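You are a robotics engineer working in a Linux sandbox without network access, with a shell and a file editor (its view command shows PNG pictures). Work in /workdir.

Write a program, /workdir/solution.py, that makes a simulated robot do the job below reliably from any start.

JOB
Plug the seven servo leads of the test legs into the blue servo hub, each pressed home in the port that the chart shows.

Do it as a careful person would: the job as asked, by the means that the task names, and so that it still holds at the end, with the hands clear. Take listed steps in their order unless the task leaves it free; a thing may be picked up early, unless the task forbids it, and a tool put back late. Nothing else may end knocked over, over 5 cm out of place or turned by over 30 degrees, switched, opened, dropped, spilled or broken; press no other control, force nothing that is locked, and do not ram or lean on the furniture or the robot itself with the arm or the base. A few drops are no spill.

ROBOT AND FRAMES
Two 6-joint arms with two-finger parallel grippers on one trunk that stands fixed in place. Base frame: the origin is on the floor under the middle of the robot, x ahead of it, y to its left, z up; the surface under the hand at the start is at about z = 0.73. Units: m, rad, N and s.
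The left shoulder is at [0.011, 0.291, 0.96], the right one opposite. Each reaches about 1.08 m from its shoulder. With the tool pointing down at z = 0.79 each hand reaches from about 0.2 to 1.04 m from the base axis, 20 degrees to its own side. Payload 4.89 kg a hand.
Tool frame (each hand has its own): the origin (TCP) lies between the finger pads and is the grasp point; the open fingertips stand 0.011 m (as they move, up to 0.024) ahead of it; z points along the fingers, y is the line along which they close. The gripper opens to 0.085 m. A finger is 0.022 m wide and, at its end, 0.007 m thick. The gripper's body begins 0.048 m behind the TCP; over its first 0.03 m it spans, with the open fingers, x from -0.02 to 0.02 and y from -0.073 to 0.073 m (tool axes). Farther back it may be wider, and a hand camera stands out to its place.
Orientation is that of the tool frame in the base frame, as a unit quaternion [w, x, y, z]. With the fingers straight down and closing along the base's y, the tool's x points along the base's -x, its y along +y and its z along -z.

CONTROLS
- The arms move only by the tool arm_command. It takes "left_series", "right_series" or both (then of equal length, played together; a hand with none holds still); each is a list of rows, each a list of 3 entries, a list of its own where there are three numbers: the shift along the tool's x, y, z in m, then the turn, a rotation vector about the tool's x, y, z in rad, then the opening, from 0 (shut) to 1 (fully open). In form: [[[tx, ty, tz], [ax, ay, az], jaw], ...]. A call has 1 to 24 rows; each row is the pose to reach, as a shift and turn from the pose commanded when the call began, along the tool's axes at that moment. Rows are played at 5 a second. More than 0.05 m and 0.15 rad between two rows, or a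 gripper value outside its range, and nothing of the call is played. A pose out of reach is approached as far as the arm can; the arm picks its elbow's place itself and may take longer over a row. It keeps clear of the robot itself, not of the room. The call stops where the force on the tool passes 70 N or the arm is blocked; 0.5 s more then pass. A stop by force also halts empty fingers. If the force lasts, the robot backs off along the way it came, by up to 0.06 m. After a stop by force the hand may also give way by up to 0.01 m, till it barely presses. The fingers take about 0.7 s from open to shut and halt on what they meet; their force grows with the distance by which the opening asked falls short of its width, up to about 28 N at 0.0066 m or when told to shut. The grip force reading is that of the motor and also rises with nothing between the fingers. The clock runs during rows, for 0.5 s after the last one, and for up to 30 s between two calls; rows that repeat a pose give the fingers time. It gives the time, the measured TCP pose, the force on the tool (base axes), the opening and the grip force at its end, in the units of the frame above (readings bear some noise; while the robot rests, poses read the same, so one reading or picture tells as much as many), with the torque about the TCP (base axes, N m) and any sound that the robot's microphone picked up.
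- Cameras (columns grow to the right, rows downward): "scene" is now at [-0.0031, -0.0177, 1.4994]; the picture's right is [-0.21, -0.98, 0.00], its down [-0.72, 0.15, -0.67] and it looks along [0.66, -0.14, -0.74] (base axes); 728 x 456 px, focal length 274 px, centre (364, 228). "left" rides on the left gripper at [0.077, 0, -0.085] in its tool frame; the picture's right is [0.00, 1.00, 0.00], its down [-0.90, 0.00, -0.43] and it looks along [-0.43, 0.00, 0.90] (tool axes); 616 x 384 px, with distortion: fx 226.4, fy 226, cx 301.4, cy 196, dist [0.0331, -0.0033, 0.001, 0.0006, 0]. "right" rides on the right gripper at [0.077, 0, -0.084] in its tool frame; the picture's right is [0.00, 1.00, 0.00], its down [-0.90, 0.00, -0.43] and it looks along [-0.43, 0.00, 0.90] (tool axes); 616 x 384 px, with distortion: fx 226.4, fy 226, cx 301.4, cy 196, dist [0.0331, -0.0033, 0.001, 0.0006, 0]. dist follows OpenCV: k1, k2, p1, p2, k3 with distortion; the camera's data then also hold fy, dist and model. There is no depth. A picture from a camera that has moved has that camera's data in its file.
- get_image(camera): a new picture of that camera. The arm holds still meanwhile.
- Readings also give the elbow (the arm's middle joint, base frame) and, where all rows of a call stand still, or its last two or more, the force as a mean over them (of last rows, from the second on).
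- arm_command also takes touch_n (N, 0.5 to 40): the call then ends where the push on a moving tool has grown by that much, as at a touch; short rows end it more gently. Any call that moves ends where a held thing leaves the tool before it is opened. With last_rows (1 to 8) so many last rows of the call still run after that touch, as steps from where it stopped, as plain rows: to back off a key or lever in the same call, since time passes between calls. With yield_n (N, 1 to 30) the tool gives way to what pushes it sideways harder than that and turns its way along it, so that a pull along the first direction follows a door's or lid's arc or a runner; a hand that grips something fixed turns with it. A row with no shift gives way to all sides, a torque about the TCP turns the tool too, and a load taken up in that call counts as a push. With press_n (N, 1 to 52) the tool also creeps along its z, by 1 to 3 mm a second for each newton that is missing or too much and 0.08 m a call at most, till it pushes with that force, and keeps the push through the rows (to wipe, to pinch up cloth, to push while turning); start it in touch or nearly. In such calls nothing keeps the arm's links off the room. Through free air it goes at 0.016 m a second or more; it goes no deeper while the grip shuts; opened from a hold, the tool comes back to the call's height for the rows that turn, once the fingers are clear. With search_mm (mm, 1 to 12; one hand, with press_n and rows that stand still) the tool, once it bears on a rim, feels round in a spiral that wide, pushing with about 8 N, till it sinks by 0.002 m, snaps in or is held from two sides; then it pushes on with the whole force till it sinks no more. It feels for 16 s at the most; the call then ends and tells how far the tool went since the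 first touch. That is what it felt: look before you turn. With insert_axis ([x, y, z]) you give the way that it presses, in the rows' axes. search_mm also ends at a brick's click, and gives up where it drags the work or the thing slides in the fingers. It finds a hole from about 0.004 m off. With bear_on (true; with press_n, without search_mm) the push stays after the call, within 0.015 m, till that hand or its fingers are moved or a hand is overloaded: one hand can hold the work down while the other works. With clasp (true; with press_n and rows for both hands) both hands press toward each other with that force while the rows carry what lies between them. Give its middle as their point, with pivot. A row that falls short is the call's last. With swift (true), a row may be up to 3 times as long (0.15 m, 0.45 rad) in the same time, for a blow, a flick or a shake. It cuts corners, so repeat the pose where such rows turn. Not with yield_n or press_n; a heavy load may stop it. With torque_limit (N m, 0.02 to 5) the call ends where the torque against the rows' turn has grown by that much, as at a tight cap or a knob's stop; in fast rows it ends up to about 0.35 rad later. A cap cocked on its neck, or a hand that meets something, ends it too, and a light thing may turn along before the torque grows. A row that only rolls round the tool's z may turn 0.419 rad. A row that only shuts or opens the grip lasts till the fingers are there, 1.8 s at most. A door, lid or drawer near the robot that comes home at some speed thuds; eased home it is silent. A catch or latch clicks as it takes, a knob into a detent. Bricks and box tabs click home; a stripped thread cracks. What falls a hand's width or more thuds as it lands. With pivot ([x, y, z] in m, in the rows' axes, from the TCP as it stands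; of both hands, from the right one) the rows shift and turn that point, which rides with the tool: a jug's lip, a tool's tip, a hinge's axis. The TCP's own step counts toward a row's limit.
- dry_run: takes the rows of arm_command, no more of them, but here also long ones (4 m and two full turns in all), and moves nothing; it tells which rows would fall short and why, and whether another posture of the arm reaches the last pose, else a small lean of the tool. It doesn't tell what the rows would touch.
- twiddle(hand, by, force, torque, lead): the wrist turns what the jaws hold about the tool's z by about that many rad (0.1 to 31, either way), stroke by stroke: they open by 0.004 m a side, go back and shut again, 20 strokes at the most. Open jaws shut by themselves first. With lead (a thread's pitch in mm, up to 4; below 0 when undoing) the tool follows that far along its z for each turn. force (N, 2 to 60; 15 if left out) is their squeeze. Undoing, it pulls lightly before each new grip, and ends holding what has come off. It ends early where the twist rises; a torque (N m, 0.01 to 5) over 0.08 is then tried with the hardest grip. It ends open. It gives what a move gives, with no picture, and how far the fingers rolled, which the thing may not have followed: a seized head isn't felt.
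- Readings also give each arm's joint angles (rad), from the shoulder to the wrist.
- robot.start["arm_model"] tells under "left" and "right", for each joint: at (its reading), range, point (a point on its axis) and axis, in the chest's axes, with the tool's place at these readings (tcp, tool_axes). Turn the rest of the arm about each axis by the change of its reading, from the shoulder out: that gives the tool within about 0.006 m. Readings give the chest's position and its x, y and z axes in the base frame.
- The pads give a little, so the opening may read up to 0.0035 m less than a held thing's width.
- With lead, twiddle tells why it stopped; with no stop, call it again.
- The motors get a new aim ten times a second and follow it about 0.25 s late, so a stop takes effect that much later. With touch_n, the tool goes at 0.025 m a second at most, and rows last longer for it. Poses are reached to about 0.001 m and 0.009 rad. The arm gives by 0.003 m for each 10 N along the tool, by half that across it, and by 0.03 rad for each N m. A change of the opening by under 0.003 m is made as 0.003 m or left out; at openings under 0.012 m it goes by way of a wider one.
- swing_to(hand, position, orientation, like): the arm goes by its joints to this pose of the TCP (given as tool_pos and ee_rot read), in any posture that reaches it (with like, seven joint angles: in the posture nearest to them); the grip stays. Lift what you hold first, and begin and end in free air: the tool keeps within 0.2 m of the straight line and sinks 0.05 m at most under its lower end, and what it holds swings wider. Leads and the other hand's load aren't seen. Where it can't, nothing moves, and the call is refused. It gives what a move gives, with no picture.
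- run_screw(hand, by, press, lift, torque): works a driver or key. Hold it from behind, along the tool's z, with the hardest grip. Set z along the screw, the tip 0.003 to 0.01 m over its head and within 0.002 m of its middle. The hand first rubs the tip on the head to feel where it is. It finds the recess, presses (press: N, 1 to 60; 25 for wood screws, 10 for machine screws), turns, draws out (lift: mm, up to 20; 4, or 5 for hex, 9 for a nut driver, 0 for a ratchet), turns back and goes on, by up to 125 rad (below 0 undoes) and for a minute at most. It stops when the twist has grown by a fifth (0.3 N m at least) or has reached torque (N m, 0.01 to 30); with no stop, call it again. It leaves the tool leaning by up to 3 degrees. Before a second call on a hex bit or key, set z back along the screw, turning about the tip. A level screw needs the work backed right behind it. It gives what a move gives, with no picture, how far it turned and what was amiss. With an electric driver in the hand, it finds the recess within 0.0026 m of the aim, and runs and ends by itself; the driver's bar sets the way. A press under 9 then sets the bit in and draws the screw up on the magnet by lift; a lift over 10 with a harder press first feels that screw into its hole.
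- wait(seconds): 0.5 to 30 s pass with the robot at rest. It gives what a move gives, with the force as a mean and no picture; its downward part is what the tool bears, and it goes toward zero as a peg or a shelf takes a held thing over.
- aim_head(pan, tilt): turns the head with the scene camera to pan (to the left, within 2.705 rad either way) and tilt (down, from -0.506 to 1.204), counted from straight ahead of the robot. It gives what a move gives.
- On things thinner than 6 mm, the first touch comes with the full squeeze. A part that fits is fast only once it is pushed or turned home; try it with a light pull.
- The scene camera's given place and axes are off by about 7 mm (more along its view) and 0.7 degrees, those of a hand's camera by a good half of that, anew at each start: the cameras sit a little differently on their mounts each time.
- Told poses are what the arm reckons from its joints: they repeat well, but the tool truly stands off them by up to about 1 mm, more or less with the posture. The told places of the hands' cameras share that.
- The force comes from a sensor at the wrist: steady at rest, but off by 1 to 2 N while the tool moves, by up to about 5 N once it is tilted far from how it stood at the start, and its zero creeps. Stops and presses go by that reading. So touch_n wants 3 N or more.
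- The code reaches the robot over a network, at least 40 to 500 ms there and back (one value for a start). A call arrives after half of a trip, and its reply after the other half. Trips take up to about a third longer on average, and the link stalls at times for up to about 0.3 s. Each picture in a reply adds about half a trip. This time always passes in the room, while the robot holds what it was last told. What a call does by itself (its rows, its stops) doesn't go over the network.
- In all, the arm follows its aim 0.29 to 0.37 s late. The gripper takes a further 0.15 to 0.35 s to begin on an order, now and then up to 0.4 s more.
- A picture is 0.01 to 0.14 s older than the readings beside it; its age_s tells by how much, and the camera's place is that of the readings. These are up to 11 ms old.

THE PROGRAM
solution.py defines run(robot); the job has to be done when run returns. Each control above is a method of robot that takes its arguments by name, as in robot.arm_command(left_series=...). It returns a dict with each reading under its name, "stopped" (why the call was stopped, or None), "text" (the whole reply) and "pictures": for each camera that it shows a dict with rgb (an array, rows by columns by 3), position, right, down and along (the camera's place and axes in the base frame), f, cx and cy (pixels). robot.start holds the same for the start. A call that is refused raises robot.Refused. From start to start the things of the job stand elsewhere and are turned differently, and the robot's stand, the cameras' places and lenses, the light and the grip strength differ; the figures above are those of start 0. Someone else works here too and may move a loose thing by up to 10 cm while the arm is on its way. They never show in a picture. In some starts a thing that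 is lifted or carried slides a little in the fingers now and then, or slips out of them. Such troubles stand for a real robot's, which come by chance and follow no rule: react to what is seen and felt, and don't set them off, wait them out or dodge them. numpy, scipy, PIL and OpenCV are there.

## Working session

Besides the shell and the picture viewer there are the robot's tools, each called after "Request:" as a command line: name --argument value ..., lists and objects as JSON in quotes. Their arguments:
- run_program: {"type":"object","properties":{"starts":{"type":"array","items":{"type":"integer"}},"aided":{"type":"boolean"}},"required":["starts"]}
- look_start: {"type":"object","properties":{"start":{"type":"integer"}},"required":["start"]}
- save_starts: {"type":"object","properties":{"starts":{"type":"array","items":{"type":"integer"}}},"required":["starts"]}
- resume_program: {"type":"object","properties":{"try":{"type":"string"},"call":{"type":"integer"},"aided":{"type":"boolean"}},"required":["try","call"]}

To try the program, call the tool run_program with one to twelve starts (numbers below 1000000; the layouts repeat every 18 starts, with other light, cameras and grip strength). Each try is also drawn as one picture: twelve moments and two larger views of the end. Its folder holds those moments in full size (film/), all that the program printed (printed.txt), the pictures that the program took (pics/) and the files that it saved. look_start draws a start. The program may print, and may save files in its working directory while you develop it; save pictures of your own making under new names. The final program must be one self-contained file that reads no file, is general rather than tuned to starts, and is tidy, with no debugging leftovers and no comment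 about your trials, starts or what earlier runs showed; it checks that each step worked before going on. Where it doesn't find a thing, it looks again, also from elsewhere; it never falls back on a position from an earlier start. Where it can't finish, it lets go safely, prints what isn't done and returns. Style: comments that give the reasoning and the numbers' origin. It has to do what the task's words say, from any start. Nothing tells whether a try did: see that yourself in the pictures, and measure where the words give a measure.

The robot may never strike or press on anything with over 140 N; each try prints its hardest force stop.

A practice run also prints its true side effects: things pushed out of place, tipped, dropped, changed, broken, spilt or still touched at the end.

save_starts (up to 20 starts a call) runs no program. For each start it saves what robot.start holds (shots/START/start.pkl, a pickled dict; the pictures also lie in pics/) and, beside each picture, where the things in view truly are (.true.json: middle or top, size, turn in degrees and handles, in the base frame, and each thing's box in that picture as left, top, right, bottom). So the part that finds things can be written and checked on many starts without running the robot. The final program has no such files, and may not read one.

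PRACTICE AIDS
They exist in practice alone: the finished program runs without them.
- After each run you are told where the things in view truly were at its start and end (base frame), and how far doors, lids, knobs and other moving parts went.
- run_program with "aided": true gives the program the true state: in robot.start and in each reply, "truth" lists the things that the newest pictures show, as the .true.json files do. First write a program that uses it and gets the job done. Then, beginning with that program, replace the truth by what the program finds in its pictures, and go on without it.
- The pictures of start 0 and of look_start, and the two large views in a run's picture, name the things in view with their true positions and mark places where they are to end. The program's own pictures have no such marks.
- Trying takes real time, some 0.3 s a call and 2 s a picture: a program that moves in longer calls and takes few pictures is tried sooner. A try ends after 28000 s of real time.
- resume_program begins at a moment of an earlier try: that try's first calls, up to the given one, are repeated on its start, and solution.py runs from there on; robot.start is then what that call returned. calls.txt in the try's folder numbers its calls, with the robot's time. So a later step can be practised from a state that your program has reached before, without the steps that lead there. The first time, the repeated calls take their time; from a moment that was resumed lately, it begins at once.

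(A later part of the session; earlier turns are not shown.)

```bash
cd /workdir; ls; wc -l src/*.py; cat mk.sh; cat src/a_base.py
```

```text
cam0.py
core.py
crop.py
dev_aided.py
dev_spy.py
dev_x.py
lg.py
lib0.py
mk.sh
o1.txt
o2.txt
pics
runs
sheet.py
shots
solution.py
src
src_v1
start0
t1.py
t10.py
t11.py
t2.py
t20.py
t21.py
t22.py
t23.py
t24.py
t25.py
t3.py
t4.py
t5.py
t6.py
t7.py
t8.py
t9.py
t_hub.py
v
x1.py
x2.py
  172 src/a_base.py
   96 src/b_hub.py
  228 src/c_plug.py
   65 src/d_chart.py
  139 src/e_arm.py
  548 src/f_job.py
 1248 total
cd /workdir; cat src/a_base.py src/b_hub.py src/c_plug.py src/d_chart.py src/e_arm.py src/f_job.py > core.py; cat core.py "$@" > solution.py; python3 -c "import solution" && wc -l solution.py
"""Plug the seven servo leads into the hub ports that the chart shows."""
from itertools import islice, product

import numpy as np
import cv2
from scipy.optimize import least_squares
from scipy.spatial.transform import Rotation

MM = 0.001
HANDS = ("left", "right")
UP = np.array([0.0, 0.0, 1.0])

TABLE_Z = 0.73
HUB_HEIGHT = 30 * MM
PITCH = 28 * MM
HUB_FRONT, HUB_BACK, HUB_HALF = 36 * MM, 22 * MM, 108 * MM
FRAME = (16 * MM, 21 * MM)
HOLE = (7 * MM, 13 * MM)
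DIGIT_AHEAD = 25.5 * MM
FULL_OPEN = 85 * MM
THICK, WIDE, LONG = 11 * MM, 15 * MM, 22 * MM
NOSE, BOOT = 8 * MM, 7 * MM
COLOURS = {"red": (189, 57, 54), "orange": (174, 90, 36), "yellow": (147, 123, 27), "green": (66, 153, 81),
           "blue": (48, 84, 165), "purple": (99, 63, 138), "white": (200, 200, 200)}
TINTS = dict(COLOURS, wood=(150, 125, 85))
PLATE = (110 * MM, 168 * MM, 12 * MM)
TILE, TILE_PITCH, SWATCH_BELOW = (51.5 * MM, 39 * MM), 48.4 * MM, 51.5 * MM
CHART_LEAN, SWATCH_HEIGHT = np.radians(30), 72 * MM
NUMERAL_SCALE = 2.15
WRIST_YAW = np.radians(115)
POOR_FIT, FAIR_FIT, SURE_FIT = 0.35, 0.45, 0.75


# ---------------------------------------------------------------- geometry

def turn(vector):
    return Rotation.from_rotvec(np.asarray(vector, float)).as_matrix()


def rotvec(matrix):
    return Rotation.from_matrix(matrix).as_rotvec()


def pose(position, rotation=None):
    out = np.eye(4)
    out[:3, 3] = position
    if rotation is not None:
        out[:3, :3] = rotation
    return out


def apply(frame, points):
    return np.asarray(points, float) @ frame[:3, :3].T + frame[:3, 3]


def shifted(frame, offset):
    return pose(frame[:3, 3] + offset, frame[:3, :3])


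def nudged(frame, step):
    """The frame after a shift (step[:3]) and a turn (step[3:]) in its own axes."""
    return frame @ pose(step[:3], turn(step[3:6]))


def facing(yaw, lean):
    """Axes with z straight down, then swung away from the robot by lean, then yawed."""
    return turn([0, 0, yaw]) @ turn([0, -lean, 0]) @ np.diag([-1.0, 1.0, -1.0])


def yaw_of(frame):
    """The yaw that facing was given, read off the y axis."""
    return np.arctan2(-frame[0, 1], frame[1, 1])


def between(a, b, share):
    swing = turn(share * rotvec(a[:3, :3].T @ b[:3, :3]))
    return pose(a[:3, 3] + share * (b[:3, 3] - a[:3, 3]), a[:3, :3] @ swing)


def gap(a, b):
    """Distance and angle between two poses."""
    return (np.linalg.norm(a[:3, 3] - b[:3, 3]),
            np.linalg.norm(rotvec(a[:3, :3].T @ b[:3, :3])))


def wrap(angle):
    return (angle + np.pi) % (2 * np.pi) - np.pi


class View:
    """A picture with its lens. Its pose is the told one, corrected by the mount's error."""

    def __init__(self, picture, mount):
        self.rgb = np.ascontiguousarray(picture["rgb"]).astype(np.float32)
        # The bare table fills most of the picture above the fingers: it sets the white balance.
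        table = np.median(self.rgb[:220:3, ::3].reshape(-1, 3), 0) + 1
        self.rgb *= table.mean() / table
        self.memo = {}
        axes = np.array([picture["right"], picture["down"], picture["along"]], float).T
        self.told = pose(picture["position"], Rotation.from_matrix(axes).as_matrix())
        self.mount = mount
        self.focal = np.array([picture["f"], picture.get("fy", picture["f"])], float)
        self.centre = np.array([picture["cx"], picture["cy"]], float)
        self.dist = np.array(picture.get("dist", np.zeros(5)), float)

    @property
    def pose(self):
        return nudged(self.told, self.mount)

    def project(self, points, camera=None):
        camera = self.pose if camera is None else camera
        local = (np.asarray(points, float) - camera[:3, 3]) @ camera[:3, :3]
        depth = np.maximum(local[..., 2], MM)
        # Far outside the picture the lens polynomial folds back; the clip keeps such points out.
        x, y = np.clip(local[..., 0] / depth, -2, 2), np.clip(local[..., 1] / depth, -2, 2)
        k1, k2, p1, p2, k3 = self.dist
        r = x * x + y * y
        gain = 1 + r * (k1 + r * (k2 + r * k3))
        return np.stack([x * gain + 2 * p1 * x * y + p2 * (r + 2 * x * x),
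                         y * gain + p1 * (r + 2 * y * y) + 2 * p2 * x * y], -1) * self.focal + self.centre

    def rays(self, pixels):
        matrix = np.array([[self.focal[0], 0, self.centre[0]], [0, self.focal[1], self.centre[1]], [0, 0, 1]])
        flat = cv2.undistortPoints(np.asarray(pixels, float).reshape(-1, 1, 2), matrix, self.dist).reshape(-1, 2)
        return np.c_[flat, np.ones(len(flat))] @ self.pose[:3, :3].T

    def sample(self, pixels, image=None, how=cv2.INTER_CUBIC):
        pixels = np.asarray(pixels, np.float32)
        image = self.rgb if image is None else image
        return cv2.remap(image, pixels[..., 0], pixels[..., 1], how, borderMode=cv2.BORDER_REPLICATE)

    def inside(self, pixels, margin=2):
        rows, columns = self.rgb.shape[:2]
        return ((pixels[..., 0] >= margin) & (pixels[..., 0] < columns - margin)
                & (pixels[..., 1] >= margin) & (pixels[..., 1] < rows - margin))

    def flatten(self, frame, half_x, half_y, step):
        """The frame's xy plane as a map (rows along x, columns along y), and the map's points."""
        x, y = grid(half_x, half_y, step)
        points = apply(frame, np.stack([x, y, 0 * x], -1))
        return self.sample(self.project(points)), points


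def grid(half_x, half_y, step):
    rows, columns = int(round(half_x / step)), int(round(half_y / step))
    return np.meshgrid(np.arange(-rows, rows + 1) * step, np.arange(-columns, columns + 1) * step, indexing="ij")


def grey(rgb):
    return rgb.mean(-1).astype(np.float32)


def soft_box(x, y, half_x, half_y, step):
    """A rectangle on a grid, with edges that fade over one grid step."""
    return np.clip((half_x - abs(x)) / step + 0.5, 0, 1) * np.clip((half_y - abs(y)) / step + 0.5, 0, 1)


def vertex(before, peak, after):
    """Where the parabola through three neighbouring samples peaks, in samples from the middle one."""
    return 0.5 * (before - after) / np.minimum(before - 2 * peak + after, -1e-9)


def match(image, pattern, floor):
    """Normalised correlation; floor is the contrast under which a patch counts as blank."""
    pattern = (pattern - pattern.mean()).astype(np.float32)
    image = (image - image.mean()).astype(np.float32)
    ones = np.ones_like(pattern) / pattern.size
    mean = cv2.matchTemplate(image, ones, cv2.TM_CCORR)
    variance = np.maximum(cv2.matchTemplate(image * image, ones, cv2.TM_CCORR) - mean * mean, 0)
    return (cv2.matchTemplate(image, pattern, cv2.TM_CCORR)
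            / (pattern.size * pattern.std() * np.sqrt(variance + floor * floor)))
```

```bash
cd /workdir; cat src/b_hub.py src/c_plug.py
```

```text
# ---------------------------------------------------------------- the hub
# Hub frame: origin in the middle socket's mouth, x away from the numerals, y along the row, z up.

def port_places(hub):
    """The sockets' mouths from left to right."""
    return apply(hub, [[0, (3 - k) * PITCH, 0] for k in range(7)])


def table_of(hub):
    return hub[2, 3] - HUB_HEIGHT


def buried(hub, points):
    """Whether any of the points lies within the hub or under the table."""
    x, y, z = apply(np.linalg.inv(hub), points).T
    return (z < np.where((-HUB_FRONT < x) & (x < HUB_BACK) & (abs(y) < HUB_HALF), 0, -HUB_HEIGHT)).any()


def port_pattern(x, y, step):
    return soft_box(x, y, FRAME[0] / 2, FRAME[1] / 2, step) - soft_box(x, y, HOLE[0] / 2, HOLE[1] / 2, step)


def find_hub(view):
    """(score, pose) of the best match of the hub's top anywhere on the table."""
    step = 2 * MM
    flat, points = view.flatten(pose([0.6, 0, TABLE_Z + HUB_HEIGHT]), 0.4, 0.6, step)
    flat = np.sqrt(np.maximum(grey(flat), 0))
    x, y = grid(HUB_FRONT + 2 * MM, HUB_HALF + 6 * MM, step / 2)
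    pattern = 0.6 * (1 - soft_box(x + (HUB_FRONT - HUB_BACK) / 2, y, (HUB_FRONT + HUB_BACK) / 2, HUB_HALF, step))
    for k in range(-3, 4):
        pattern += port_pattern(x, y - k * PITCH, step)
        pattern += 0.5 * soft_box(x + DIGIT_AHEAD, y - k * PITCH, 9 * MM, 6 * MM, step)
    pattern = cv2.GaussianBlur(pattern.astype(np.float32), (0, 0), 1.5)[::2, ::2]
    middle = (np.array(flat.shape[::-1]) - 1) / 2
    best = (-1.0, None)
    for degrees in np.arange(-30, 30.1, 1.5):
        spin = cv2.getRotationMatrix2D(tuple(middle), -degrees, 1)
        fit = match(cv2.warpAffine(flat, spin, flat.shape[::-1]), pattern, 0.3)
        _, score, _, corner = cv2.minMaxLoc(fit)
        if score > best[0]:
            column, row = np.array(corner) + (np.array(pattern.shape[::-1]) - 1) / 2 - middle
            axes = turn([0, 0, np.radians(degrees)])
            best = (score, pose(points.mean((0, 1)) + axes @ [row * step, column * step, 0], axes))
    return best


def see_ports(view, hub, reach):
    """{index: pixel} of the empty sockets that show clearly within reach of where they are expected."""
    step = 0.25 * MM
    half_x, half_y = FRAME[0] / 2 + 2.5 * MM, FRAME[1] / 2 + 2.5 * MM
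    pattern = cv2.GaussianBlur(port_pattern(*grid(half_x, half_y, step), step).astype(np.float32), (0, 0), 2)
    seen = {}
    for index, place in enumerate(port_places(hub)):
        frame = pose(place, hub[:3, :3])
        flat, points = view.flatten(frame, half_x + reach, half_y + reach, step)
        fit = match(grey(flat), pattern, 4)
        row, column = np.unravel_index(np.argmax(fit), fit.shape)
        if (fit[row, column] < 0.85 or not view.inside(view.project(points[::20, ::20])).all()
                or not (0 < row < fit.shape[0] - 1 and 0 < column < fit.shape[1] - 1)):
            continue
        x = row + vertex(*fit[row - 1:row + 2, column]) - (fit.shape[0] - 1) / 2
        y = column + vertex(*fit[row, column - 1:column + 2]) - (fit.shape[1] - 1) / 2
        seen[index] = view.project(apply(frame, [x * step, y * step, 0]))
    return seen


def calibrate(views, hub):
    """Fit the hub's pose and the camera mount's error (in place) to the sockets in these views.

    Gives the hub, the number of sockets used and their typical miss in pixels.
    """
    mount = views[0].mount
    for reach in (9 * MM, 3 * MM, 2 * MM):
        seen = [(view, see_ports(view, hub, reach)) for view in views]
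        seen = [(view, list(ports), np.array(list(ports.values()))) for view, ports in seen if ports]
        if not seen:
            return hub, 0, np.inf

        def moved(x):
            return nudged(hub, np.r_[x[:3], 0, 0, x[3]])

        def misses(x):
            places = port_places(moved(x))
            return np.concatenate([(view.project(places[which], nudged(view.told, x[4:])) - pixels).ravel()
                                   for view, which, pixels in seen])

        def cost(x):
            # Weighed as 0.4 px for a socket against the mount's stated 4 mm and 0.5 degrees.
            return np.r_[misses(x) / 0.4, x[4:7] / (4 * MM), x[7:] / 0.01]

        x = least_squares(cost, np.r_[np.zeros(4), mount], loss="soft_l1", x_scale=MM).x
        count, miss = sum(len(which) for _, which, _ in seen), np.median(abs(misses(x)))
        hub, mount[:] = moved(x), x[4:]
    return hub, count, miss



# ---------------------------------------------------------------- the plugs
# Plug frame: origin where the nose leaves the body, z along the nose, x out of a broad face.

CHROMA = np.array([[1, -1, 0], [1, 1, -2]]) / np.sqrt([[2], [6]])


def chroma(rgb):
    """Colour without its brightness: a point of the plane with grey at the origin."""
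    rgb = np.asarray(rgb, np.float32)
    return (rgb @ CHROMA.T / (rgb.sum(-1, keepdims=True) + 15)).astype(np.float32)


def unlikeness(rgb, colour):
    """How far off a colour is; shade and glare change its strength, so hue counts more."""
    seen, wanted = chroma(rgb), chroma(COLOURS[colour])
    if colour == "white":
        return np.linalg.norm(seen, axis=-1)
    along = wanted / np.linalg.norm(wanted)
    return np.hypot(seen @ [-along[1], along[0]], 0.5 * (seen - wanted) @ along)


def colour_of(rgb):
    return np.array(list(COLOURS))[np.argmin([unlikeness(rgb, colour) for colour in COLOURS], 0)]


def colour_map(view, colour):
    """How much of the colour each pixel holds. Hues over 27 degrees off, the neighbours', give none."""
    if colour is None or colour == "white":
        return grey(view.rgb)
    along = chroma(TINTS[colour]) / np.linalg.norm(chroma(TINTS[colour]))
    seen = view.rgb @ CHROMA.T
    return np.maximum(seen @ along - 2 * abs(seen @ [-along[1], along[0]]), 0).astype(np.float32)


def slopes(view, colour, blur):
    """The colour map's gradient, evened out so that a clear edge gives about 1 in sun and in shade."""
    if (colour, blur) not in view.memo:
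        image = cv2.GaussianBlur(colour_map(view, colour), (0, 0), blur)
        slope = np.dstack([cv2.Sobel(image, cv2.CV_32F, 1, 0), cv2.Sobel(image, cv2.CV_32F, 0, 1)]) / 8
        power = cv2.GaussianBlur((slope ** 2).sum(-1), (0, 0), 2.5 * blur)
        grain = (1 + 0.025 * cv2.GaussianBlur(grey(view.rgb), (0, 0), 4)) / blur
        view.memo[colour, blur] = slope / np.sqrt(2 * power + grain ** 2)[..., None]
    return view.memo[colour, blur]


def loops(corners, pieces):
    """Closed runs of points round four-cornered faces."""
    corners = np.asarray(corners, float)
    share = (np.arange(pieces) / pieces)[:, None]
    points = corners[:, :, None] * (1 - share) + np.roll(corners, -1, 1)[:, :, None] * share
    return np.concatenate([points.reshape(len(corners), -1, 3), corners[:, :1]], 1)


def block(rear, front, pieces):
    """The faces between two rectangles (half x, half y, z), each anticlockwise as seen from outside."""
    back, ahead = ([[sx * x, sy * y, z] for sx, sy in ((1, 1), (-1, 1), (-1, -1), (1, -1))]
                   for x, y, z in (rear, front))
    return loops([[back[k - 1], back[k], ahead[k], ahead[k - 1]] for k in range(4)] + [back[::-1], ahead], pieces)


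BODY_FACES = block((THICK / 2, WIDE / 2, -LONG), (THICK / 2, WIDE / 2, 0), 4)
NOSE_FACES = block((2.5 * MM, 5.5 * MM, 0), (2.5 * MM, 5.5 * MM, NOSE), 2)[:4]
# The body at half its size: what is left to test for overlaps when a fit is 3 mm off.
BODY_CORE = (BODY_FACES.reshape(-1, 3) - [0, 0, LONG / 2]) / 2
BOOT_FACES = block((2 * MM, 2 * MM, -LONG - BOOT), (2.8 * MM, 2.8 * MM, -LONG), 2)[:5]


def placed(poses, points):
    """The points in each of many frames."""
    flat = np.asarray(points, float).reshape(-1, 3) @ poses[:, :3, :3].transpose(0, 2, 1) + poses[:, None, :3, 3]
    return flat.reshape(len(poses), *np.shape(points))


def standout(view, slope, poses, faces, lit=False):
    """For each pose, how evenly the map rises all round into the faces that the camera sees: -1 to 1.

    Edges between two seen faces cancel, which leaves the outline. With lit, a face counts as far
    as it looks up: a white side is no brighter than the table.
    """
    points = placed(poses, faces)
    pixels = view.project(points)
    step, middle = np.diff(pixels, axis=2), (pixels[:, :, 1:] + pixels[:, :, :-1]) / 2
    rise = view.sample(middle.reshape(len(poses), -1, 2), slope, cv2.INTER_LINEAR).reshape(middle.shape)
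    rise = rise * view.inside(middle)[..., None]
    inflow = (rise[..., 0] * step[..., 1] - rise[..., 1] * step[..., 0]).sum(2)
    area = (middle[..., 1] * step[..., 0]).sum(2)
    weight = (area > 0).astype(float)
    if lit:
        normals = np.cross(faces[:, 1] - faces[:, 0], faces[:, -2] - faces[:, 0])
        normals /= np.linalg.norm(normals, axis=1, keepdims=True)
        weight *= np.clip(1.4 * poses[:, 2, :3] @ normals.T, 0, 1)
    # An outline is about 4.2 times as long as the root of the area inside it.
    return (weight * inflow).sum(1) / (4.2 * np.sqrt(np.maximum(area, 0).sum(1)) + 1e-6)


def plug_score(views, colour, lit=True, nose=0.15):
    """A measure for climb of how well a plug explains the pictures: coloured body, black boot, pale nose."""
    def score(poses, level):
        # Blurred edges draw from farther, sharp ones place better.
        blur, total = 1.6 if level < 2 else 0.9, 0
        for view in views:
            bright = slopes(view, None, blur)
            body = standout(view, slopes(view, colour, blur), poses, BODY_FACES, lit and colour == "white")
            boot = -standout(view, bright, poses, BOOT_FACES)
            total = total + (0.45 * body + 0.25 * boot + 0.15 * np.minimum(body, boot)
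                             + nose * standout(view, bright, poses, NOSE_FACES, lit))
        return total / len(views)

    return score


def scatter(poses, spread, count, dice):
    """Copies of the poses, each shifted and turned at random in its own axes."""
    steps = dice.uniform(-1, 1, (count, 6)) * spread
    moves = np.tile(np.eye(4), (count, 1, 1))
    moves[:, :3, 3], moves[:, :3, :3] = steps[:, :3], turn(steps[:, 3:])
    return poses[np.arange(count) % len(poses)] @ moves


def climb(score, starts, spread, count=600, rounds=6):
    """(score, pose) of the best pose found by scattering ever closer round the best so far."""
    dice = np.random.default_rng(0)
    best, spread = np.reshape(starts, (-1, 4, 4)), np.asarray(spread, float)
    for level in range(rounds):
        poses = np.concatenate([best, scatter(best, spread * 0.5 ** level, count, dice)])
        values = score(poses, level)
        best = poses[np.argsort(-values)[:max(1, count // 50 >> level)]]
    return values.max(), best[0]


def shows(views, plug, colour):
    """Whether the body has this colour, as far as leads and glare leave it to be seen.

    Sockets and numerals are white too, but hold black or blue. So white must be white all over,
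    with nothing darker than a shadow makes it: 0.35 of the brightest.
    """
    points = apply(plug, [[[0, y * MM, z * MM] for y in (-4, 0, 4) for z in (-4, -7.5, -11, -14.5, -18)]])
    seen = np.concatenate([view.sample(view.project(points)) for view in views])
    right = (colour_of(seen) == colour) & (grey(seen) > 0.35 * grey(seen).max(1, keepdims=True))
    return right.mean() > (0.88 if colour == "white" else 0.5)


def lying(place, yaw, table):
    """A plug flat on the table with its body's middle over the place; at yaw 0 its nose points to the robot."""
    return pose([place[0], place[1], table + THICK / 2], facing(yaw, -np.pi / 2)) @ pose([0, 0, LONG / 2])


def marks(views, colour, middle, half, heights, count):
    """Points near the middle where all views show a plug's most telling part, likeliest first.

    That is the body's colour or, as white is much like the table, the black boot.
    """
    step, layers = 1.5 * MM, []
    for height in heights:
        maps = []
        for view in views:
            x, y = grid(half[0], half[1], step)
            pixels = view.project(np.stack([x + middle[0], y + middle[1], 0 * x + height], -1))
            bright = view.sample(pixels, grey(view.rgb), cv2.INTER_LINEAR)
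            around = cv2.GaussianBlur(bright, (0, 0), 5) + 10
            if colour == "white":
                # Closing fills dark spots and lines alike; the opening then drops the lines.
                spots = cv2.morphologyEx(bright, cv2.MORPH_BLACKHAT, np.ones((9, 9)))
                spots = cv2.GaussianBlur(spots, (0, 0), 1.2) - cv2.GaussianBlur(spots, (0, 0), 4)
            else:
                spots = view.sample(pixels, colour_map(view, colour), cv2.INTER_LINEAR)
                spots = cv2.GaussianBlur(cv2.morphologyEx(spots, cv2.MORPH_OPEN, np.ones((4, 4))), (0, 0), 3)
                spots = spots - cv2.GaussianBlur(spots, (0, 0), 9)
            maps.append(spots / around * view.inside(pixels))
        layers.append(np.min(maps, 0))
    best, level = np.max(layers, 0), np.argmax(layers, 0)
    peaks = np.argwhere((best == cv2.dilate(best, np.ones((9, 9)))) & (best > 0.02))
    # Sockets, screws and the other boots are dark spots too.
    peaks = peaks[np.argsort(-best[tuple(peaks.T)])][:10 * count if colour == "white" else count]
    return [np.array([x[r, c] + middle[0], y[r, c] + middle[1], heights[level[r, c]]]) for r, c in peaks]


def about(mark, colour, rotations):
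    """Plug poses with these rotations that have their telling part on the mark."""
    poses = np.tile(pose(mark), (len(rotations), 1, 1))
    poses[:, :3, :3] = rotations
    return poses @ pose([0, 0, LONG + BOOT / 2 if colour == "white" else LONG / 2])


def best_at_marks(views, colour, hub, spots, rotations, spread):
    """(score, pose) of the best plug of this colour that has one of the rotations on one of the spots."""
    def sifted(fits):
        fits = [(value, plug) for value, plug in fits
                if shows(views, plug, colour) and not buried(hub, apply(plug, BODY_CORE))]
        return sorted(fits, key=lambda fit: -fit[0])

    score = plug_score(views, colour)
    rough = sifted(climb(score, about(spot, colour, rotations), spread, 300, 2) for spot in spots)
    return (sifted(climb(score, plug, spread) for _, plug in rough[:2]) + [(0.0, None)])[0]


def find_lying(views, colour, hub, middle, half):
    """(score, pose) of this plug lying flat on the table near the middle."""
    spots = marks(views, colour, middle, half, [table_of(hub) + THICK / 2], 3)
    rotations = [facing(yaw, -np.pi / 2) for yaw in np.radians(np.arange(0, 360, 10))]
    return best_at_marks(views, colour, hub, spots, rotations, [0, 4 * MM, 4 * MM, 0.2, 0, 0])


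def find_tumbled(views, colour, hub, middle, half):
    """(score, pose) of this plug in any attitude: on its side, on the hub, or propped up by its lead."""
    spots = marks(views, colour, middle, half, table_of(hub) + np.arange(6, 70, 3) * MM, 3)
    rotations = Rotation.from_quat(np.random.default_rng(0).normal(size=(1200, 4))).as_matrix()
    return best_at_marks(views, colour, hub, spots, rotations, [3 * MM] * 3 + [0.3] * 3)


def find_plug(views, colour, hub, middle, half):
    """(score, pose) of the plug near the middle. Two views tell whether it lies flat."""
    score, plug = find_lying(views, colour, hub, middle, half)
    if score > SURE_FIT:
        return score, plug
    # With three more ways to move, a tumbled fit always gains a little: that is taken off.
    other_score, other = find_tumbled(views, colour, hub, middle, half)
    return (other_score - 0.07, other) if other_score - 0.07 > score else (score, plug)


def lies_flat(plug, table):
    return plug[2, 0] > 0.999 and abs(plug[2, 3] - table - THICK / 2) < 2 * MM


def centre_of(plug):
    return apply(plug, [0, 0, -LONG / 2])
```

```bash
cd /workdir; cat src/d_chart.py src/e_arm.py
```

```text
# ---------------------------------------------------------------- the legs and the chart
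# Chart frame: origin in the middle numeral's tile, x up the board, y to the left along the row.

TILE_FACES = loops([[[sx * TILE[0] / 2, k * TILE_PITCH + sy * TILE[1] / 2, 0]
                     for sx, sy in ((1, 1), (-1, 1), (-1, -1), (1, -1))] for k in range(-3, 4)], 3)
PLATE_FACES = block((PLATE[0] / 2, PLATE[1] / 2, 0), (PLATE[0] / 2, PLATE[1] / 2, PLATE[2]), 16)


def find_legs(views, hub):
    """(score, pose) of the wooden plate that the legs stand on, anywhere within a lead's length of the hub."""
    def score(poses, level):
        blur = 4.0 if level < 2 else 1.6
        return np.mean([standout(view, slopes(view, "wood", blur), poses, PLATE_FACES) for view in views], 0)

    starts = [hub @ pose([x, y, -HUB_HEIGHT]) for x in np.arange(0.1, 0.3, 0.01) for y in np.arange(-0.2, 0.2, 0.01)]
    return climb(score, starts, [10 * MM, 10 * MM, 0, 0, 0, 0.3])


def find_chart(view, middle, table):
    """(score, pose) of the row of dark tiles. Any two colour swatches give a guess at it."""
    spots = [spot for colour in COLOURS if colour != "white"
             for spot in marks([view], colour, middle, (0.25, 0.4), [table + SWATCH_HEIGHT], 2)]
    starts = []
    for first in spots:
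        for second in spots:
            x, y, _ = second - first
            if y > max(1.5 * TILE_PITCH, abs(x)):
                axes = turn([0, 0, np.arctan2(-x, y)]) @ turn([0, CHART_LEAN - np.pi / 2, 0])
                starts += [pose(first, axes) @ pose([SWATCH_BELOW, k * TILE_PITCH, 0]) for k in range(-1, 4)]
    if not starts:
        return 0.0, None

    def score(poses, level):
        return -standout(view, slopes(view, None, 2.0 if level < 2 else 0.9), poses, TILE_FACES) / np.sqrt(7)

    return climb(score, starts, [6 * MM, 6 * MM, 15 * MM, 0.08, 0.08, 0.04], 1000, 7)


def hub_numerals(views, hub):
    """The numeral at each socket. The median over the views drops fingers and glare."""
    def glyph(view, place):
        flat = grey(view.flatten(pose(place, hub[:3, :3]) @ pose([-DIGIT_AHEAD, 0, 0]), 10 * MM, 8 * MM, MM / 2)[0])
        return (flat - flat.mean()) / (flat.std() + 5)

    return [np.median([glyph(view, place) for view in views], 0) for place in port_places(hub)]


def read_chart(view, chart, numerals):
    """{colour: socket index}, or None if a column is in doubt.

    The chart is set in the hub's typeface, so its numerals are matched against the hub's own.
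    """
    likeness, offness = [], []
    for k in range(-3, 4):
        tile = chart @ pose([0, k * TILE_PITCH, 0])
        flat = grey(view.flatten(tile, 26 * MM, 21 * MM, NUMERAL_SCALE * MM / 2)[0])
        likeness.append([match(flat, numeral, 2).max() for numeral in numerals])
        swatch = np.median(view.flatten(tile @ pose([-SWATCH_BELOW, 0, 0]), 9 * MM, 6 * MM, 3 * MM)[0], (0, 1))
        offness.append([unlikeness(swatch, colour) for colour in COLOURS])
    sockets, colours = np.argmax(likeness, 1), np.argmin(offness, 1)
    if len(set(sockets)) < 7 or len(set(colours)) < 7 or np.max(likeness, 1).min() < 0.6:
        return None
    return {list(COLOURS)[colour]: int(socket) for colour, socket in zip(colours, sockets)}


# ---------------------------------------------------------------- the arms

class Mishap(Exception):
    """A step did not work; the text says how."""


class Stopped(Mishap):
    """The robot ended a move early: at a touch, or because the held thing was gone."""


# Half the hand's outline from the fingertips back: z, inner y, outer y, half x. The first rows
# are the fingers, whose y counts from the pads.
FINGER_OUTLINE = np.array([[23.5, 0, 7, 11], [12, 0, 12, 11], [-14, 0, 15, 13.5], [-27, 0, 31, 13.5]]) * MM
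PALM_OUTLINE = np.array([[-62, 0, 68, 20], [-80, 0, 66, 38], [-140, 0, 50, 45], [-300, 0, 60, 60]]) * MM
FINGERTIP = FINGER_OUTLINE[0, 0]
CAMERA_PLACE, CAMERA_HALF = np.array([77, 0, -85]) * MM, 25 * MM


def hand_points(opening):
    """Points on the hand's surface in the tool frame."""
    outline = np.vstack([FINGER_OUTLINE + [0, opening / 2, opening / 2, 0], PALM_OUTLINE])
    rows = np.concatenate([np.linspace(a, b, 4, endpoint=False) for a, b in zip(outline, outline[1:])])
    points = [[sx * half, sy * y, z] for z, inner, outer, half in rows
              for sx in (-1, 0, 1) for sy in (-1, 1) for y in (inner, (inner + outer) / 2, outer)]
    corners = [[x, y, z] for x in (-1, 1) for y in (-1, 1) for z in (-1, 1)]
    return np.vstack([points, CAMERA_PLACE + CAMERA_HALF * np.array(corners)])


def box(frame, low, high):
    """An obstacle: the frame of its middle, and its half size."""
    low, high = np.array(low, float), np.array(high, float)
    return frame @ pose((low + high) / 2), (high - low) / 2


def clearance(poses, points, boxes):
    """For each pose, how far the points that ride on it stay outside all the boxes."""
    points = placed(np.reshape(poses, (-1, 4, 4)), points)
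    return np.min([(abs((points - frame[:3, 3]) @ frame[:3, :3]) - half).max(-1).min(-1) for frame, half in boxes], 0)


class Arm:
    """One arm with its camera, moved by absolute poses."""

    def __init__(self, robot, name):
        self.robot, self.name = robot, name
        self.side = 1 if name == "left" else -1
        self.mount = np.zeros(6)
        self.hub = None
        self.reply = robot.start
        self.aim = self.pose
        self.jaw = min(1.0, self.opening / FULL_OPEN)

    def reading(self, what):
        return self.reply[f"{self.name}_{what}"]

    @property
    def pose(self):
        w, x, y, z = self.reading("ee_rot")
        return pose(self.reading("tool_pos"), Rotation.from_quat([x, y, z, w]).as_matrix())

    @property
    def opening(self):
        return self.reading("opening")

    @property
    def force(self):
        return np.array(self.reading("wrist_force"))

    @property
    def table(self):
        return table_of(self.hub)

    def port(self, index):
        """The pose of a plug that is home in this socket."""
        return pose(port_places(self.hub)[index], self.hub[:3, :3] @ facing(0, 0))

    def heard(self, sound):
        return sound in str(self.reply.get("heard"))

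    def look(self):
        return View(self.robot.get_image(camera=self.name)["pictures"][self.name], self.mount)

    def rows(self, poses):
        steps = [np.linalg.inv(self.aim) @ each for each in poses]
        return {f"{self.name}_series": [[step[:3, 3].tolist(), rotvec(step[:3, :3]).tolist(), self.jaw]
                                        for step in steps]}

    def steps(self, goals, stride):
        """Poses a row apart on the straight lines through the goals."""
        poses, last = [], self.aim
        for goal in goals:
            distance, angle = gap(last, goal)
            count = int(np.ceil(max(distance / stride, angle / 0.12, 1e-6)))
            poses += [between(last, goal, (k + 1) / count) for k in range(count)]
            last = goal
        return poses

    def reaches(self, *goals):
        return "fall short" not in self.robot.dry_run(**self.rows(goals))["text"]

    def play(self, poses, **options):
        """One call. Rows count from the commanded pose, which a stop resets to the measured one."""
        self.reply = self.robot.arm_command(**self.rows(poses), **options)
        if self.reply["stopped"]:
            self.aim = self.pose
            raise Stopped(self.reply["stopped"])
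        self.aim = poses[-1]

    def move(self, *goals, stride=40 * MM, **options):
        """Go through the goals in free air."""
        poses = self.steps(goals, stride)
        for first in range(0, len(poses), 23):
            part = poses[first:first + 23]
            # The arm trails its aim by up to 0.37 s: a still row lets it settle.
            self.play(part + part[-1:], **options)
            distance, angle = gap(self.pose, self.aim)
            # The commanded pose is never told. Readings scatter round it by joint friction, so
            # half of a small difference is taken over, and all of a large one.
            self.aim = between(self.aim, self.pose, 0.5 if distance < 1.5 * MM else 1.0)
            if distance > 12 * MM or angle > 0.06:
                raise Mishap("a pose is out of reach")

    def feel(self, force, *goals):
        """Go gently through the goals or to a touch; gives how far short of the last the tool stands."""
        try:
            self.move(*goals, stride=5 * MM, touch_n=force)
        except Stopped:
            pass
        return gap(self.pose, goals[-1])[0]

    def bear(self, goal):
        """Command a pose that contact may keep the tool from reaching; the arm acts as a spring."""
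        self.play(self.steps([goal], 1.5 * MM) + [goal] * 2)

    def grip(self, width):
        self.jaw = width / FULL_OPEN
        self.play([self.aim])
```

```bash
cd /workdir; sed -n 1,290p src/f_job.py
```

```text
# ---------------------------------------------------------------- the job

SAFE_HEIGHT = 0.23
OPENINGS = (30 * MM, 22 * MM)
LET_GO, CAGE = 17.5 * MM, 19 * MM
# The tool in the plug's frame. The hand leans 45 degrees along the plug, so one grip serves both
# on the table and at the socket. The fingers' lower corner is 1.2 mm over the table and 18.5 mm
# behind the shoulder, which keeps their other corner 3 mm off the hub when the plug is home.
CORNER = pose([-11 * MM, 0, FINGERTIP])
HOLD = pose([-4.3 * MM, 0, -18.5 * MM], turn([0, -np.pi / 4, 0])) @ np.linalg.inv(CORNER)
STIFFNESS, SIDE_STIFFNESS = 2.2 / MM, 6 / MM
FULL_PUSH = 22.0
# Places to look over, in the hub's frame: both sides, behind, in front, and the far corners.
LOOKOUTS = [(-0.02, 0.23), (0.08, 0.0), (-0.02, -0.23), (-0.04, 0.0), (0.12, 0.25), (0.12, -0.25)]


def raised(frame, height):
    return shifted(frame, UP * max(0.0, height - frame[2, 3]))


def column(tool):
    """The poses that the tool passes as it comes straight down."""
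    return [shifted(tool, UP * rise) for rise in (0, 0.01, 0.025, 0.05, 0.08, 0.11, 0.14)]


def off_table(tool, opening, table):
    """The pose, raised as far as is needed to keep the fingers 1 mm over the table."""
    return shifted(tool, UP * max(0.0, table + MM - apply(tool, hand_points(opening))[:, 2].min()))


class Job:
    def __init__(self, robot):
        self.left, self.right = self.arms = [Arm(robot, name) for name in HANDS]
        self.hub = self.legs = None
        self.furniture = []
        self.ports = {}     # colour: socket index, from the chart
        self.seen = {}      # colour: where the loose plug was last seen
        self.rests = {}     # colour: where it last lay flat, which its lead is known to reach
        self.home = set()

    # ------------------------------------------------------------ getting about

    def local(self, point):
        return apply(np.linalg.inv(self.hub), point)

    def obstacles(self, but=None):
        """Boxes round all that the hand must not touch, except the plug that it is after."""
        body = ([-THICK / 2, -WIDE / 2, -LONG - BOOT], [THICK / 2, WIDE / 2, NOSE])
        plugs = [self.left.port(self.ports[colour]) if colour in self.home else self.seen.get(colour)
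                 for colour in self.ports if colour != but]
        return self.furniture + [box(plug, *body) for plug in plugs if plug is not None]

    def room(self, tools, opening, but=None):
        return clearance(tools, hand_points(opening), self.obstacles(but)).min()

    def flight(self, arm, goal):
        """The way to a goal over everything on the table, the arches of the leads too."""
        start, end = (raised(each, TABLE_Z + SAFE_HEIGHT) for each in (arm.aim, goal))
        # The wrist cannot turn all the way round, so a wide turn goes by the straight-ahead pose.
        middle = [pose((start[:3, 3] + end[:3, 3]) / 2, facing(0, 0))] if gap(start, end)[1] > 2 else []
        return [start, *middle, end, goal]

    def park(self, arm):
        rest = pose([0.48, arm.side * 0.40, 1.02], facing(0, 0))
        if gap(arm.aim, rest)[0] > 0.02:
            arm.move(*self.flight(arm, rest))

    def take_over(self, arm):
        self.park(self.right if arm is self.left else self.left)

    def fly(self, arm, goal):
        self.take_over(arm)
        arm.move(*self.flight(arm, goal))

    def can_fly(self, arm, *goals):
        self.take_over(arm)
        return arm.reaches(*self.flight(arm, goals[0]), *goals[1:])

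    def nearer_first(self, point):
        return self.arms if self.local(point)[1] > 0 else self.arms[::-1]

    # ------------------------------------------------------------ getting to know the bench

    def meet_hub(self, arm):
        """Find the hub and calibrate this arm's camera on it; gives the pictures."""
        for x, y in ((0.52, arm.side * 0.08), (0.45, -arm.side * 0.1), (0.62, arm.side * 0.25), (0.62, 0)):
            self.fly(arm, pose([x, y, 1.02], facing(0, 0)))
            views = [arm.look()]
            hub = find_hub(views[0])[1]
            if len(see_ports(views[0], hub, 9 * MM)) < 3:
                continue
            # Leans and a yaw make the mount's error and the hub's place show differently.
            for x, z, yaw, leans in ((0, 0.11, 0, (-40, -25, -15)), (0.02, 0.06, 0, (-5, 5)),
                                     (0, 0.07, -arm.side * 50, (5, 15)), (-0.01, 0.09, 0, (40,))):
                goals = (hub @ pose([x, 0, z], facing(*np.radians([yaw, lean]))) for lean in leans)
                goal = next((each for each in goals if arm.reaches(shifted(each, [0.01, 0, 0]))), None)
                if goal is not None:
                    arm.move(goal)
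                    views.append(arm.look())
            hub, count, miss = calibrate(views, hub)
            if count >= 18 and miss < 0.4:
                arm.hub = hub
                return views
            arm.mount[:] = 0
        raise Mishap("the hub is not to be seen")

    def meet_legs(self, arm, views):
        for y in (0.1, -0.1, None):
            score, self.legs = find_legs(views, self.hub)
            if score > 0.2:
                # Plate and feet, then the legs and waist with 6 mm to spare.
                self.furniture += [box(self.legs, [-0.061, -0.087, 0], [0.061, 0.087, 0.02]),
                                   box(self.legs, [-0.041, -0.064, 0], [0.05, 0.064, 0.178])]
                return
            if y is not None:
                self.fly(arm, self.hub @ pose([0.05, y, 0.2], facing(0, 0.2)))
                views = [arm.look()]
        raise Mishap("the legs are not to be seen")

    def meet_chart(self, numerals):
        """Look along the back of the table till the chart can be read."""
        for x, y in ((0.04, 0.28), (0.0, 0.38), (0.02, 0.15), (0.04, -0.28), (0.0, -0.1), (-0.05, 0.28)):
            arm = self.left if y > 0 else self.right
            self.fly(arm, self.hub @ pose([x, y, 0.24], facing(0, np.radians(38))))
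            view = arm.look()
            score, chart = find_chart(view, apply(self.hub, [0.3, y, 0]), arm.table)
            self.ports = score > 0.6 and read_chart(view, chart, numerals) or {}
            if self.ports:
                # The board, with 15 mm to spare.
                self.furniture.append(box(chart, [-0.15, -0.195, -0.1], [0.08, 0.195, 0.015]))
                return
        raise Mishap("the chart cannot be read")

    def survey(self):
        for arm in self.arms:
            self.park(arm)
        self.meet_hub(self.right)
        views = self.meet_hub(self.left)
        self.hub = self.left.hub
        # The hub with 1.5 mm to spare, and the tabs that it is screwed down by.
        self.furniture = [box(self.hub, [-HUB_FRONT - 1.5 * MM, -HUB_HALF - 1.5 * MM, -HUB_HEIGHT],
                              [HUB_BACK + 1.5 * MM, HUB_HALF + 1.5 * MM, 1.5 * MM]),
                          box(self.hub, [-0.018, -0.128, -HUB_HEIGHT], [0.012, 0.128, 6 * MM - HUB_HEIGHT])]
        self.meet_legs(self.left, views)
        self.meet_chart(hub_numerals(views, self.hub))
        for x, y in LOOKOUTS:
            if len(self.seen) < len(self.ports):
                middle = apply(self.hub, [x, y, 0])
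                arm, views = self.look_down(middle)
                for colour in self.ports:
                    if colour not in self.seen:
                        score, plug = find_lying(views, colour, arm.hub, middle, (0.1, 0.18))
                        if score > FAIR_FIT:
                            self.seen[colour] = self.rests[colour] = plug

    def hemmed_in(self, plug):
        """Whether the plug lies between hub and legs."""
        x, y, _ = self.local(plug[:3, 3])
        return x > HUB_BACK and abs(y) < HUB_HALF

    def order(self):
        """First what lies between hub and legs, before other leads arch over it. Then side by side,
        the plug that passes most sockets first, so that none is carried under a lead."""
        def rank(colour):
            if colour not in self.seen or self.hemmed_in(self.seen[colour]):
                return 0, 0
            return (1, self.ports[colour]) if self.local(self.seen[colour][:3, 3])[1] < 0 else (2, -self.ports[colour])

        return sorted(self.ports, key=rank)

    # ------------------------------------------------------------ finding a plug

    def look_down(self, middle, yaw=0.0):
        """Two pictures of a place, 8 cm apart; gives the arm that took them too."""
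        for arm in self.nearer_first(middle):
            for height in (0.15, 0.18, 0.21, SAFE_HEIGHT):
                centre = pose([middle[0], middle[1], arm.table + height], facing(yaw, 0))
                goals = [centre @ pose([-0.01, way * arm.side * 0.04, 0]) for way in (-1, 1)]
                if self.room(column(goals[0]) + column(goals[1]), OPENINGS[0]) > 0.01:
                    break
            if self.can_fly(arm, *goals):
                arm.jaw = OPENINGS[0] / FULL_OPEN
                self.fly(arm, goals[0])
                first = arm.look()
                arm.move(goals[1])
                return arm, [first, arm.look()]
        raise Mishap("a place to look from is out of reach")

    def locate(self, colour):
        """The plug's pose, seen from right above: where it last was, else anywhere round the hub."""
        places = [apply(self.hub, [x, y, 0]) for x, y in LOOKOUTS]
        if colour in self.seen:
            last = centre_of(self.seen[colour])
            places = [last] + sorted(places, key=lambda place: np.linalg.norm(place[:2] - last[:2]))
        best, found = POOR_FIT, None
        # A second round, with the hand turned, looks past what hid the plug in the first.
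        for yaw, middle in product((0.0, 1.0), places):
            yaw *= -np.sign(self.local(middle)[1])
            arm, views = self.look_down(middle, yaw)
            score, plug = find_plug(views, colour, arm.hub, middle, (0.1, 0.16))
            if score > POOR_FIT and np.linalg.norm((centre_of(plug) - middle)[:2]) > 0.05:
                arm, views = self.look_down(centre_of(plug), yaw)
                score, plug = find_plug(views, colour, arm.hub, centre_of(plug), (0.05, 0.05))
            if score > best:
                best, found = score, plug
            if best > FAIR_FIT:
                break
        if found is not None:
            self.seen[colour] = found
            if lies_flat(found, arm.table):
                self.rests[colour] = found
        return found

    # ------------------------------------------------------------ picking up and putting down

    def ready_grip(self, colour, plug, spare=0.0):
        """The widest opening with which the lying plug can be taken in the grip for the socket, or None."""
        if abs(yaw_of(plug)) < WRIST_YAW:
            for opening in OPENINGS:
                if self.room(column(plug @ HOLD), opening, colour) > spare:
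                    return opening
        return None

    def behind_first(self, plug):
        """The arms, first the one on whose side the wrist would be in the grip for the socket."""
        return self.nearer_first(apply(plug @ HOLD, [0, 0, -0.2]))

    def come_down(self, arm, colour, tool, opening):
        """Bring the open fingers to 15 mm over a grip, feeling the way where it is narrow."""
        arm.jaw = opening / FULL_OPEN
        narrow = self.room(column(tool)[3:], opening, colour) < 0.01
        self.fly(arm, shifted(tool, UP * (0.14 if narrow else 0.05)))
        if arm.feel(8, shifted(tool, UP * 0.015)) > 3 * MM:
            raise Mishap("something is in the hand's way")

    def close_on(self, arm, tool, widths):
        # A fingertip may land on a lead, which is 3 mm thick; the grip is still good then.
        if arm.feel(6, tool) > 4 * MM:
            raise Mishap("the fingers cannot get down beside it")
        arm.grip(0)
        if not widths[0] < arm.opening < widths[1]:
            raise Mishap(f"the fingers shut to {arm.opening / MM:.1f} mm")

    def pick(self, arm, colour, expected):
        """Take the lying plug that the open fingers stand over; gives the tool's pose in the plug's frame."""
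        # It may have been moved meanwhile, and this arm has its own idea of the table's height.
        view = arm.look()
        score, plug = climb(plug_score([view], colour), lying(centre_of(expected), yaw_of(expected), arm.table),
                            [0, 8 * MM, 8 * MM, 0.35, 0, 0])
        if score < POOR_FIT or not shows([view], plug, colour):
            raise Mishap("it is no longer where it was")
        self.seen[colour] = plug
        # Where the hand has no room to follow the plug's turn, the pads turn it back as they shut.
        tools = (lying(centre_of(plug), yaw_of(each), arm.table) @ HOLD for each in (plug, expected))
        tool = next((each for each in tools if self.room(each, arm.opening, colour) > -1.5 * MM), None)
        if tool is None:
            raise Mishap("it has shifted into a tight place")
        arm.move(raised(tool, arm.aim[2, 3]), stride=5 * MM)
        self.close_on(arm, tool, (WIDE - 1.5 * MM, WIDE + 1.2 * MM))
        self.seen[colour] = tool @ np.linalg.inv(HOLD)
        # The pads have turned the plug along them and pushed it to their middle.
        hold = np.linalg.inv(self.seen[colour]) @ arm.pose
        return pose([hold[0, 3], 0, hold[2, 3]], turn([0, rotvec(hold[:3, :3])[1], 0]))

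    def regard(self, arm, colour, hold):
        """The hold as the hand's camera shows it.

        The camera faces the plug's broad side, so it sees a slide along the plug, and the sideways
        offset between the true fingers and the arm's reckoning.
        """
        if abs(arm.opening - WIDE) > 2 * MM:
            raise Mishap("it has slipped from the fingers")
        score, plug = climb(plug_score([arm.look()], colour, lit=False), arm.pose @ np.linalg.inv(hold),
                            [0, 1.5 * MM, 6 * MM, 0, 0, 0], 300)
        return np.linalg.inv(plug) @ arm.pose if score > 0.2 else hold

    def ascent(self, plug, axes):
        """Plug poses from where it lies up to the lane in front of the sockets, where it has these axes.

        In the lane the plug passes 25 mm over the seated ones, and its lead slides over theirs.
        """
        x, y, _ = self.local(plug[:3, 3])
        inward = (self.legs[:3, 3] - plug[:3, 3]) * [1, 1, 0]
        # Far from the legs the lead has no slack to spare; near them the hand needs room to turn.
        slack = 0.015 * inward / np.linalg.norm(inward) if abs(y) > HUB_HALF else np.zeros(3)
        away = self.hub[:3, 0] * min(0.0, 0.04 - x)
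        high = raised(shifted(plug, slack), self.hub[2, 3] + (0.025 if abs(y) > HUB_HALF + 0.02 else 0.05))
        return [shifted(plug, UP * 0.02 + slack / 2), high, shifted(high, away),
```

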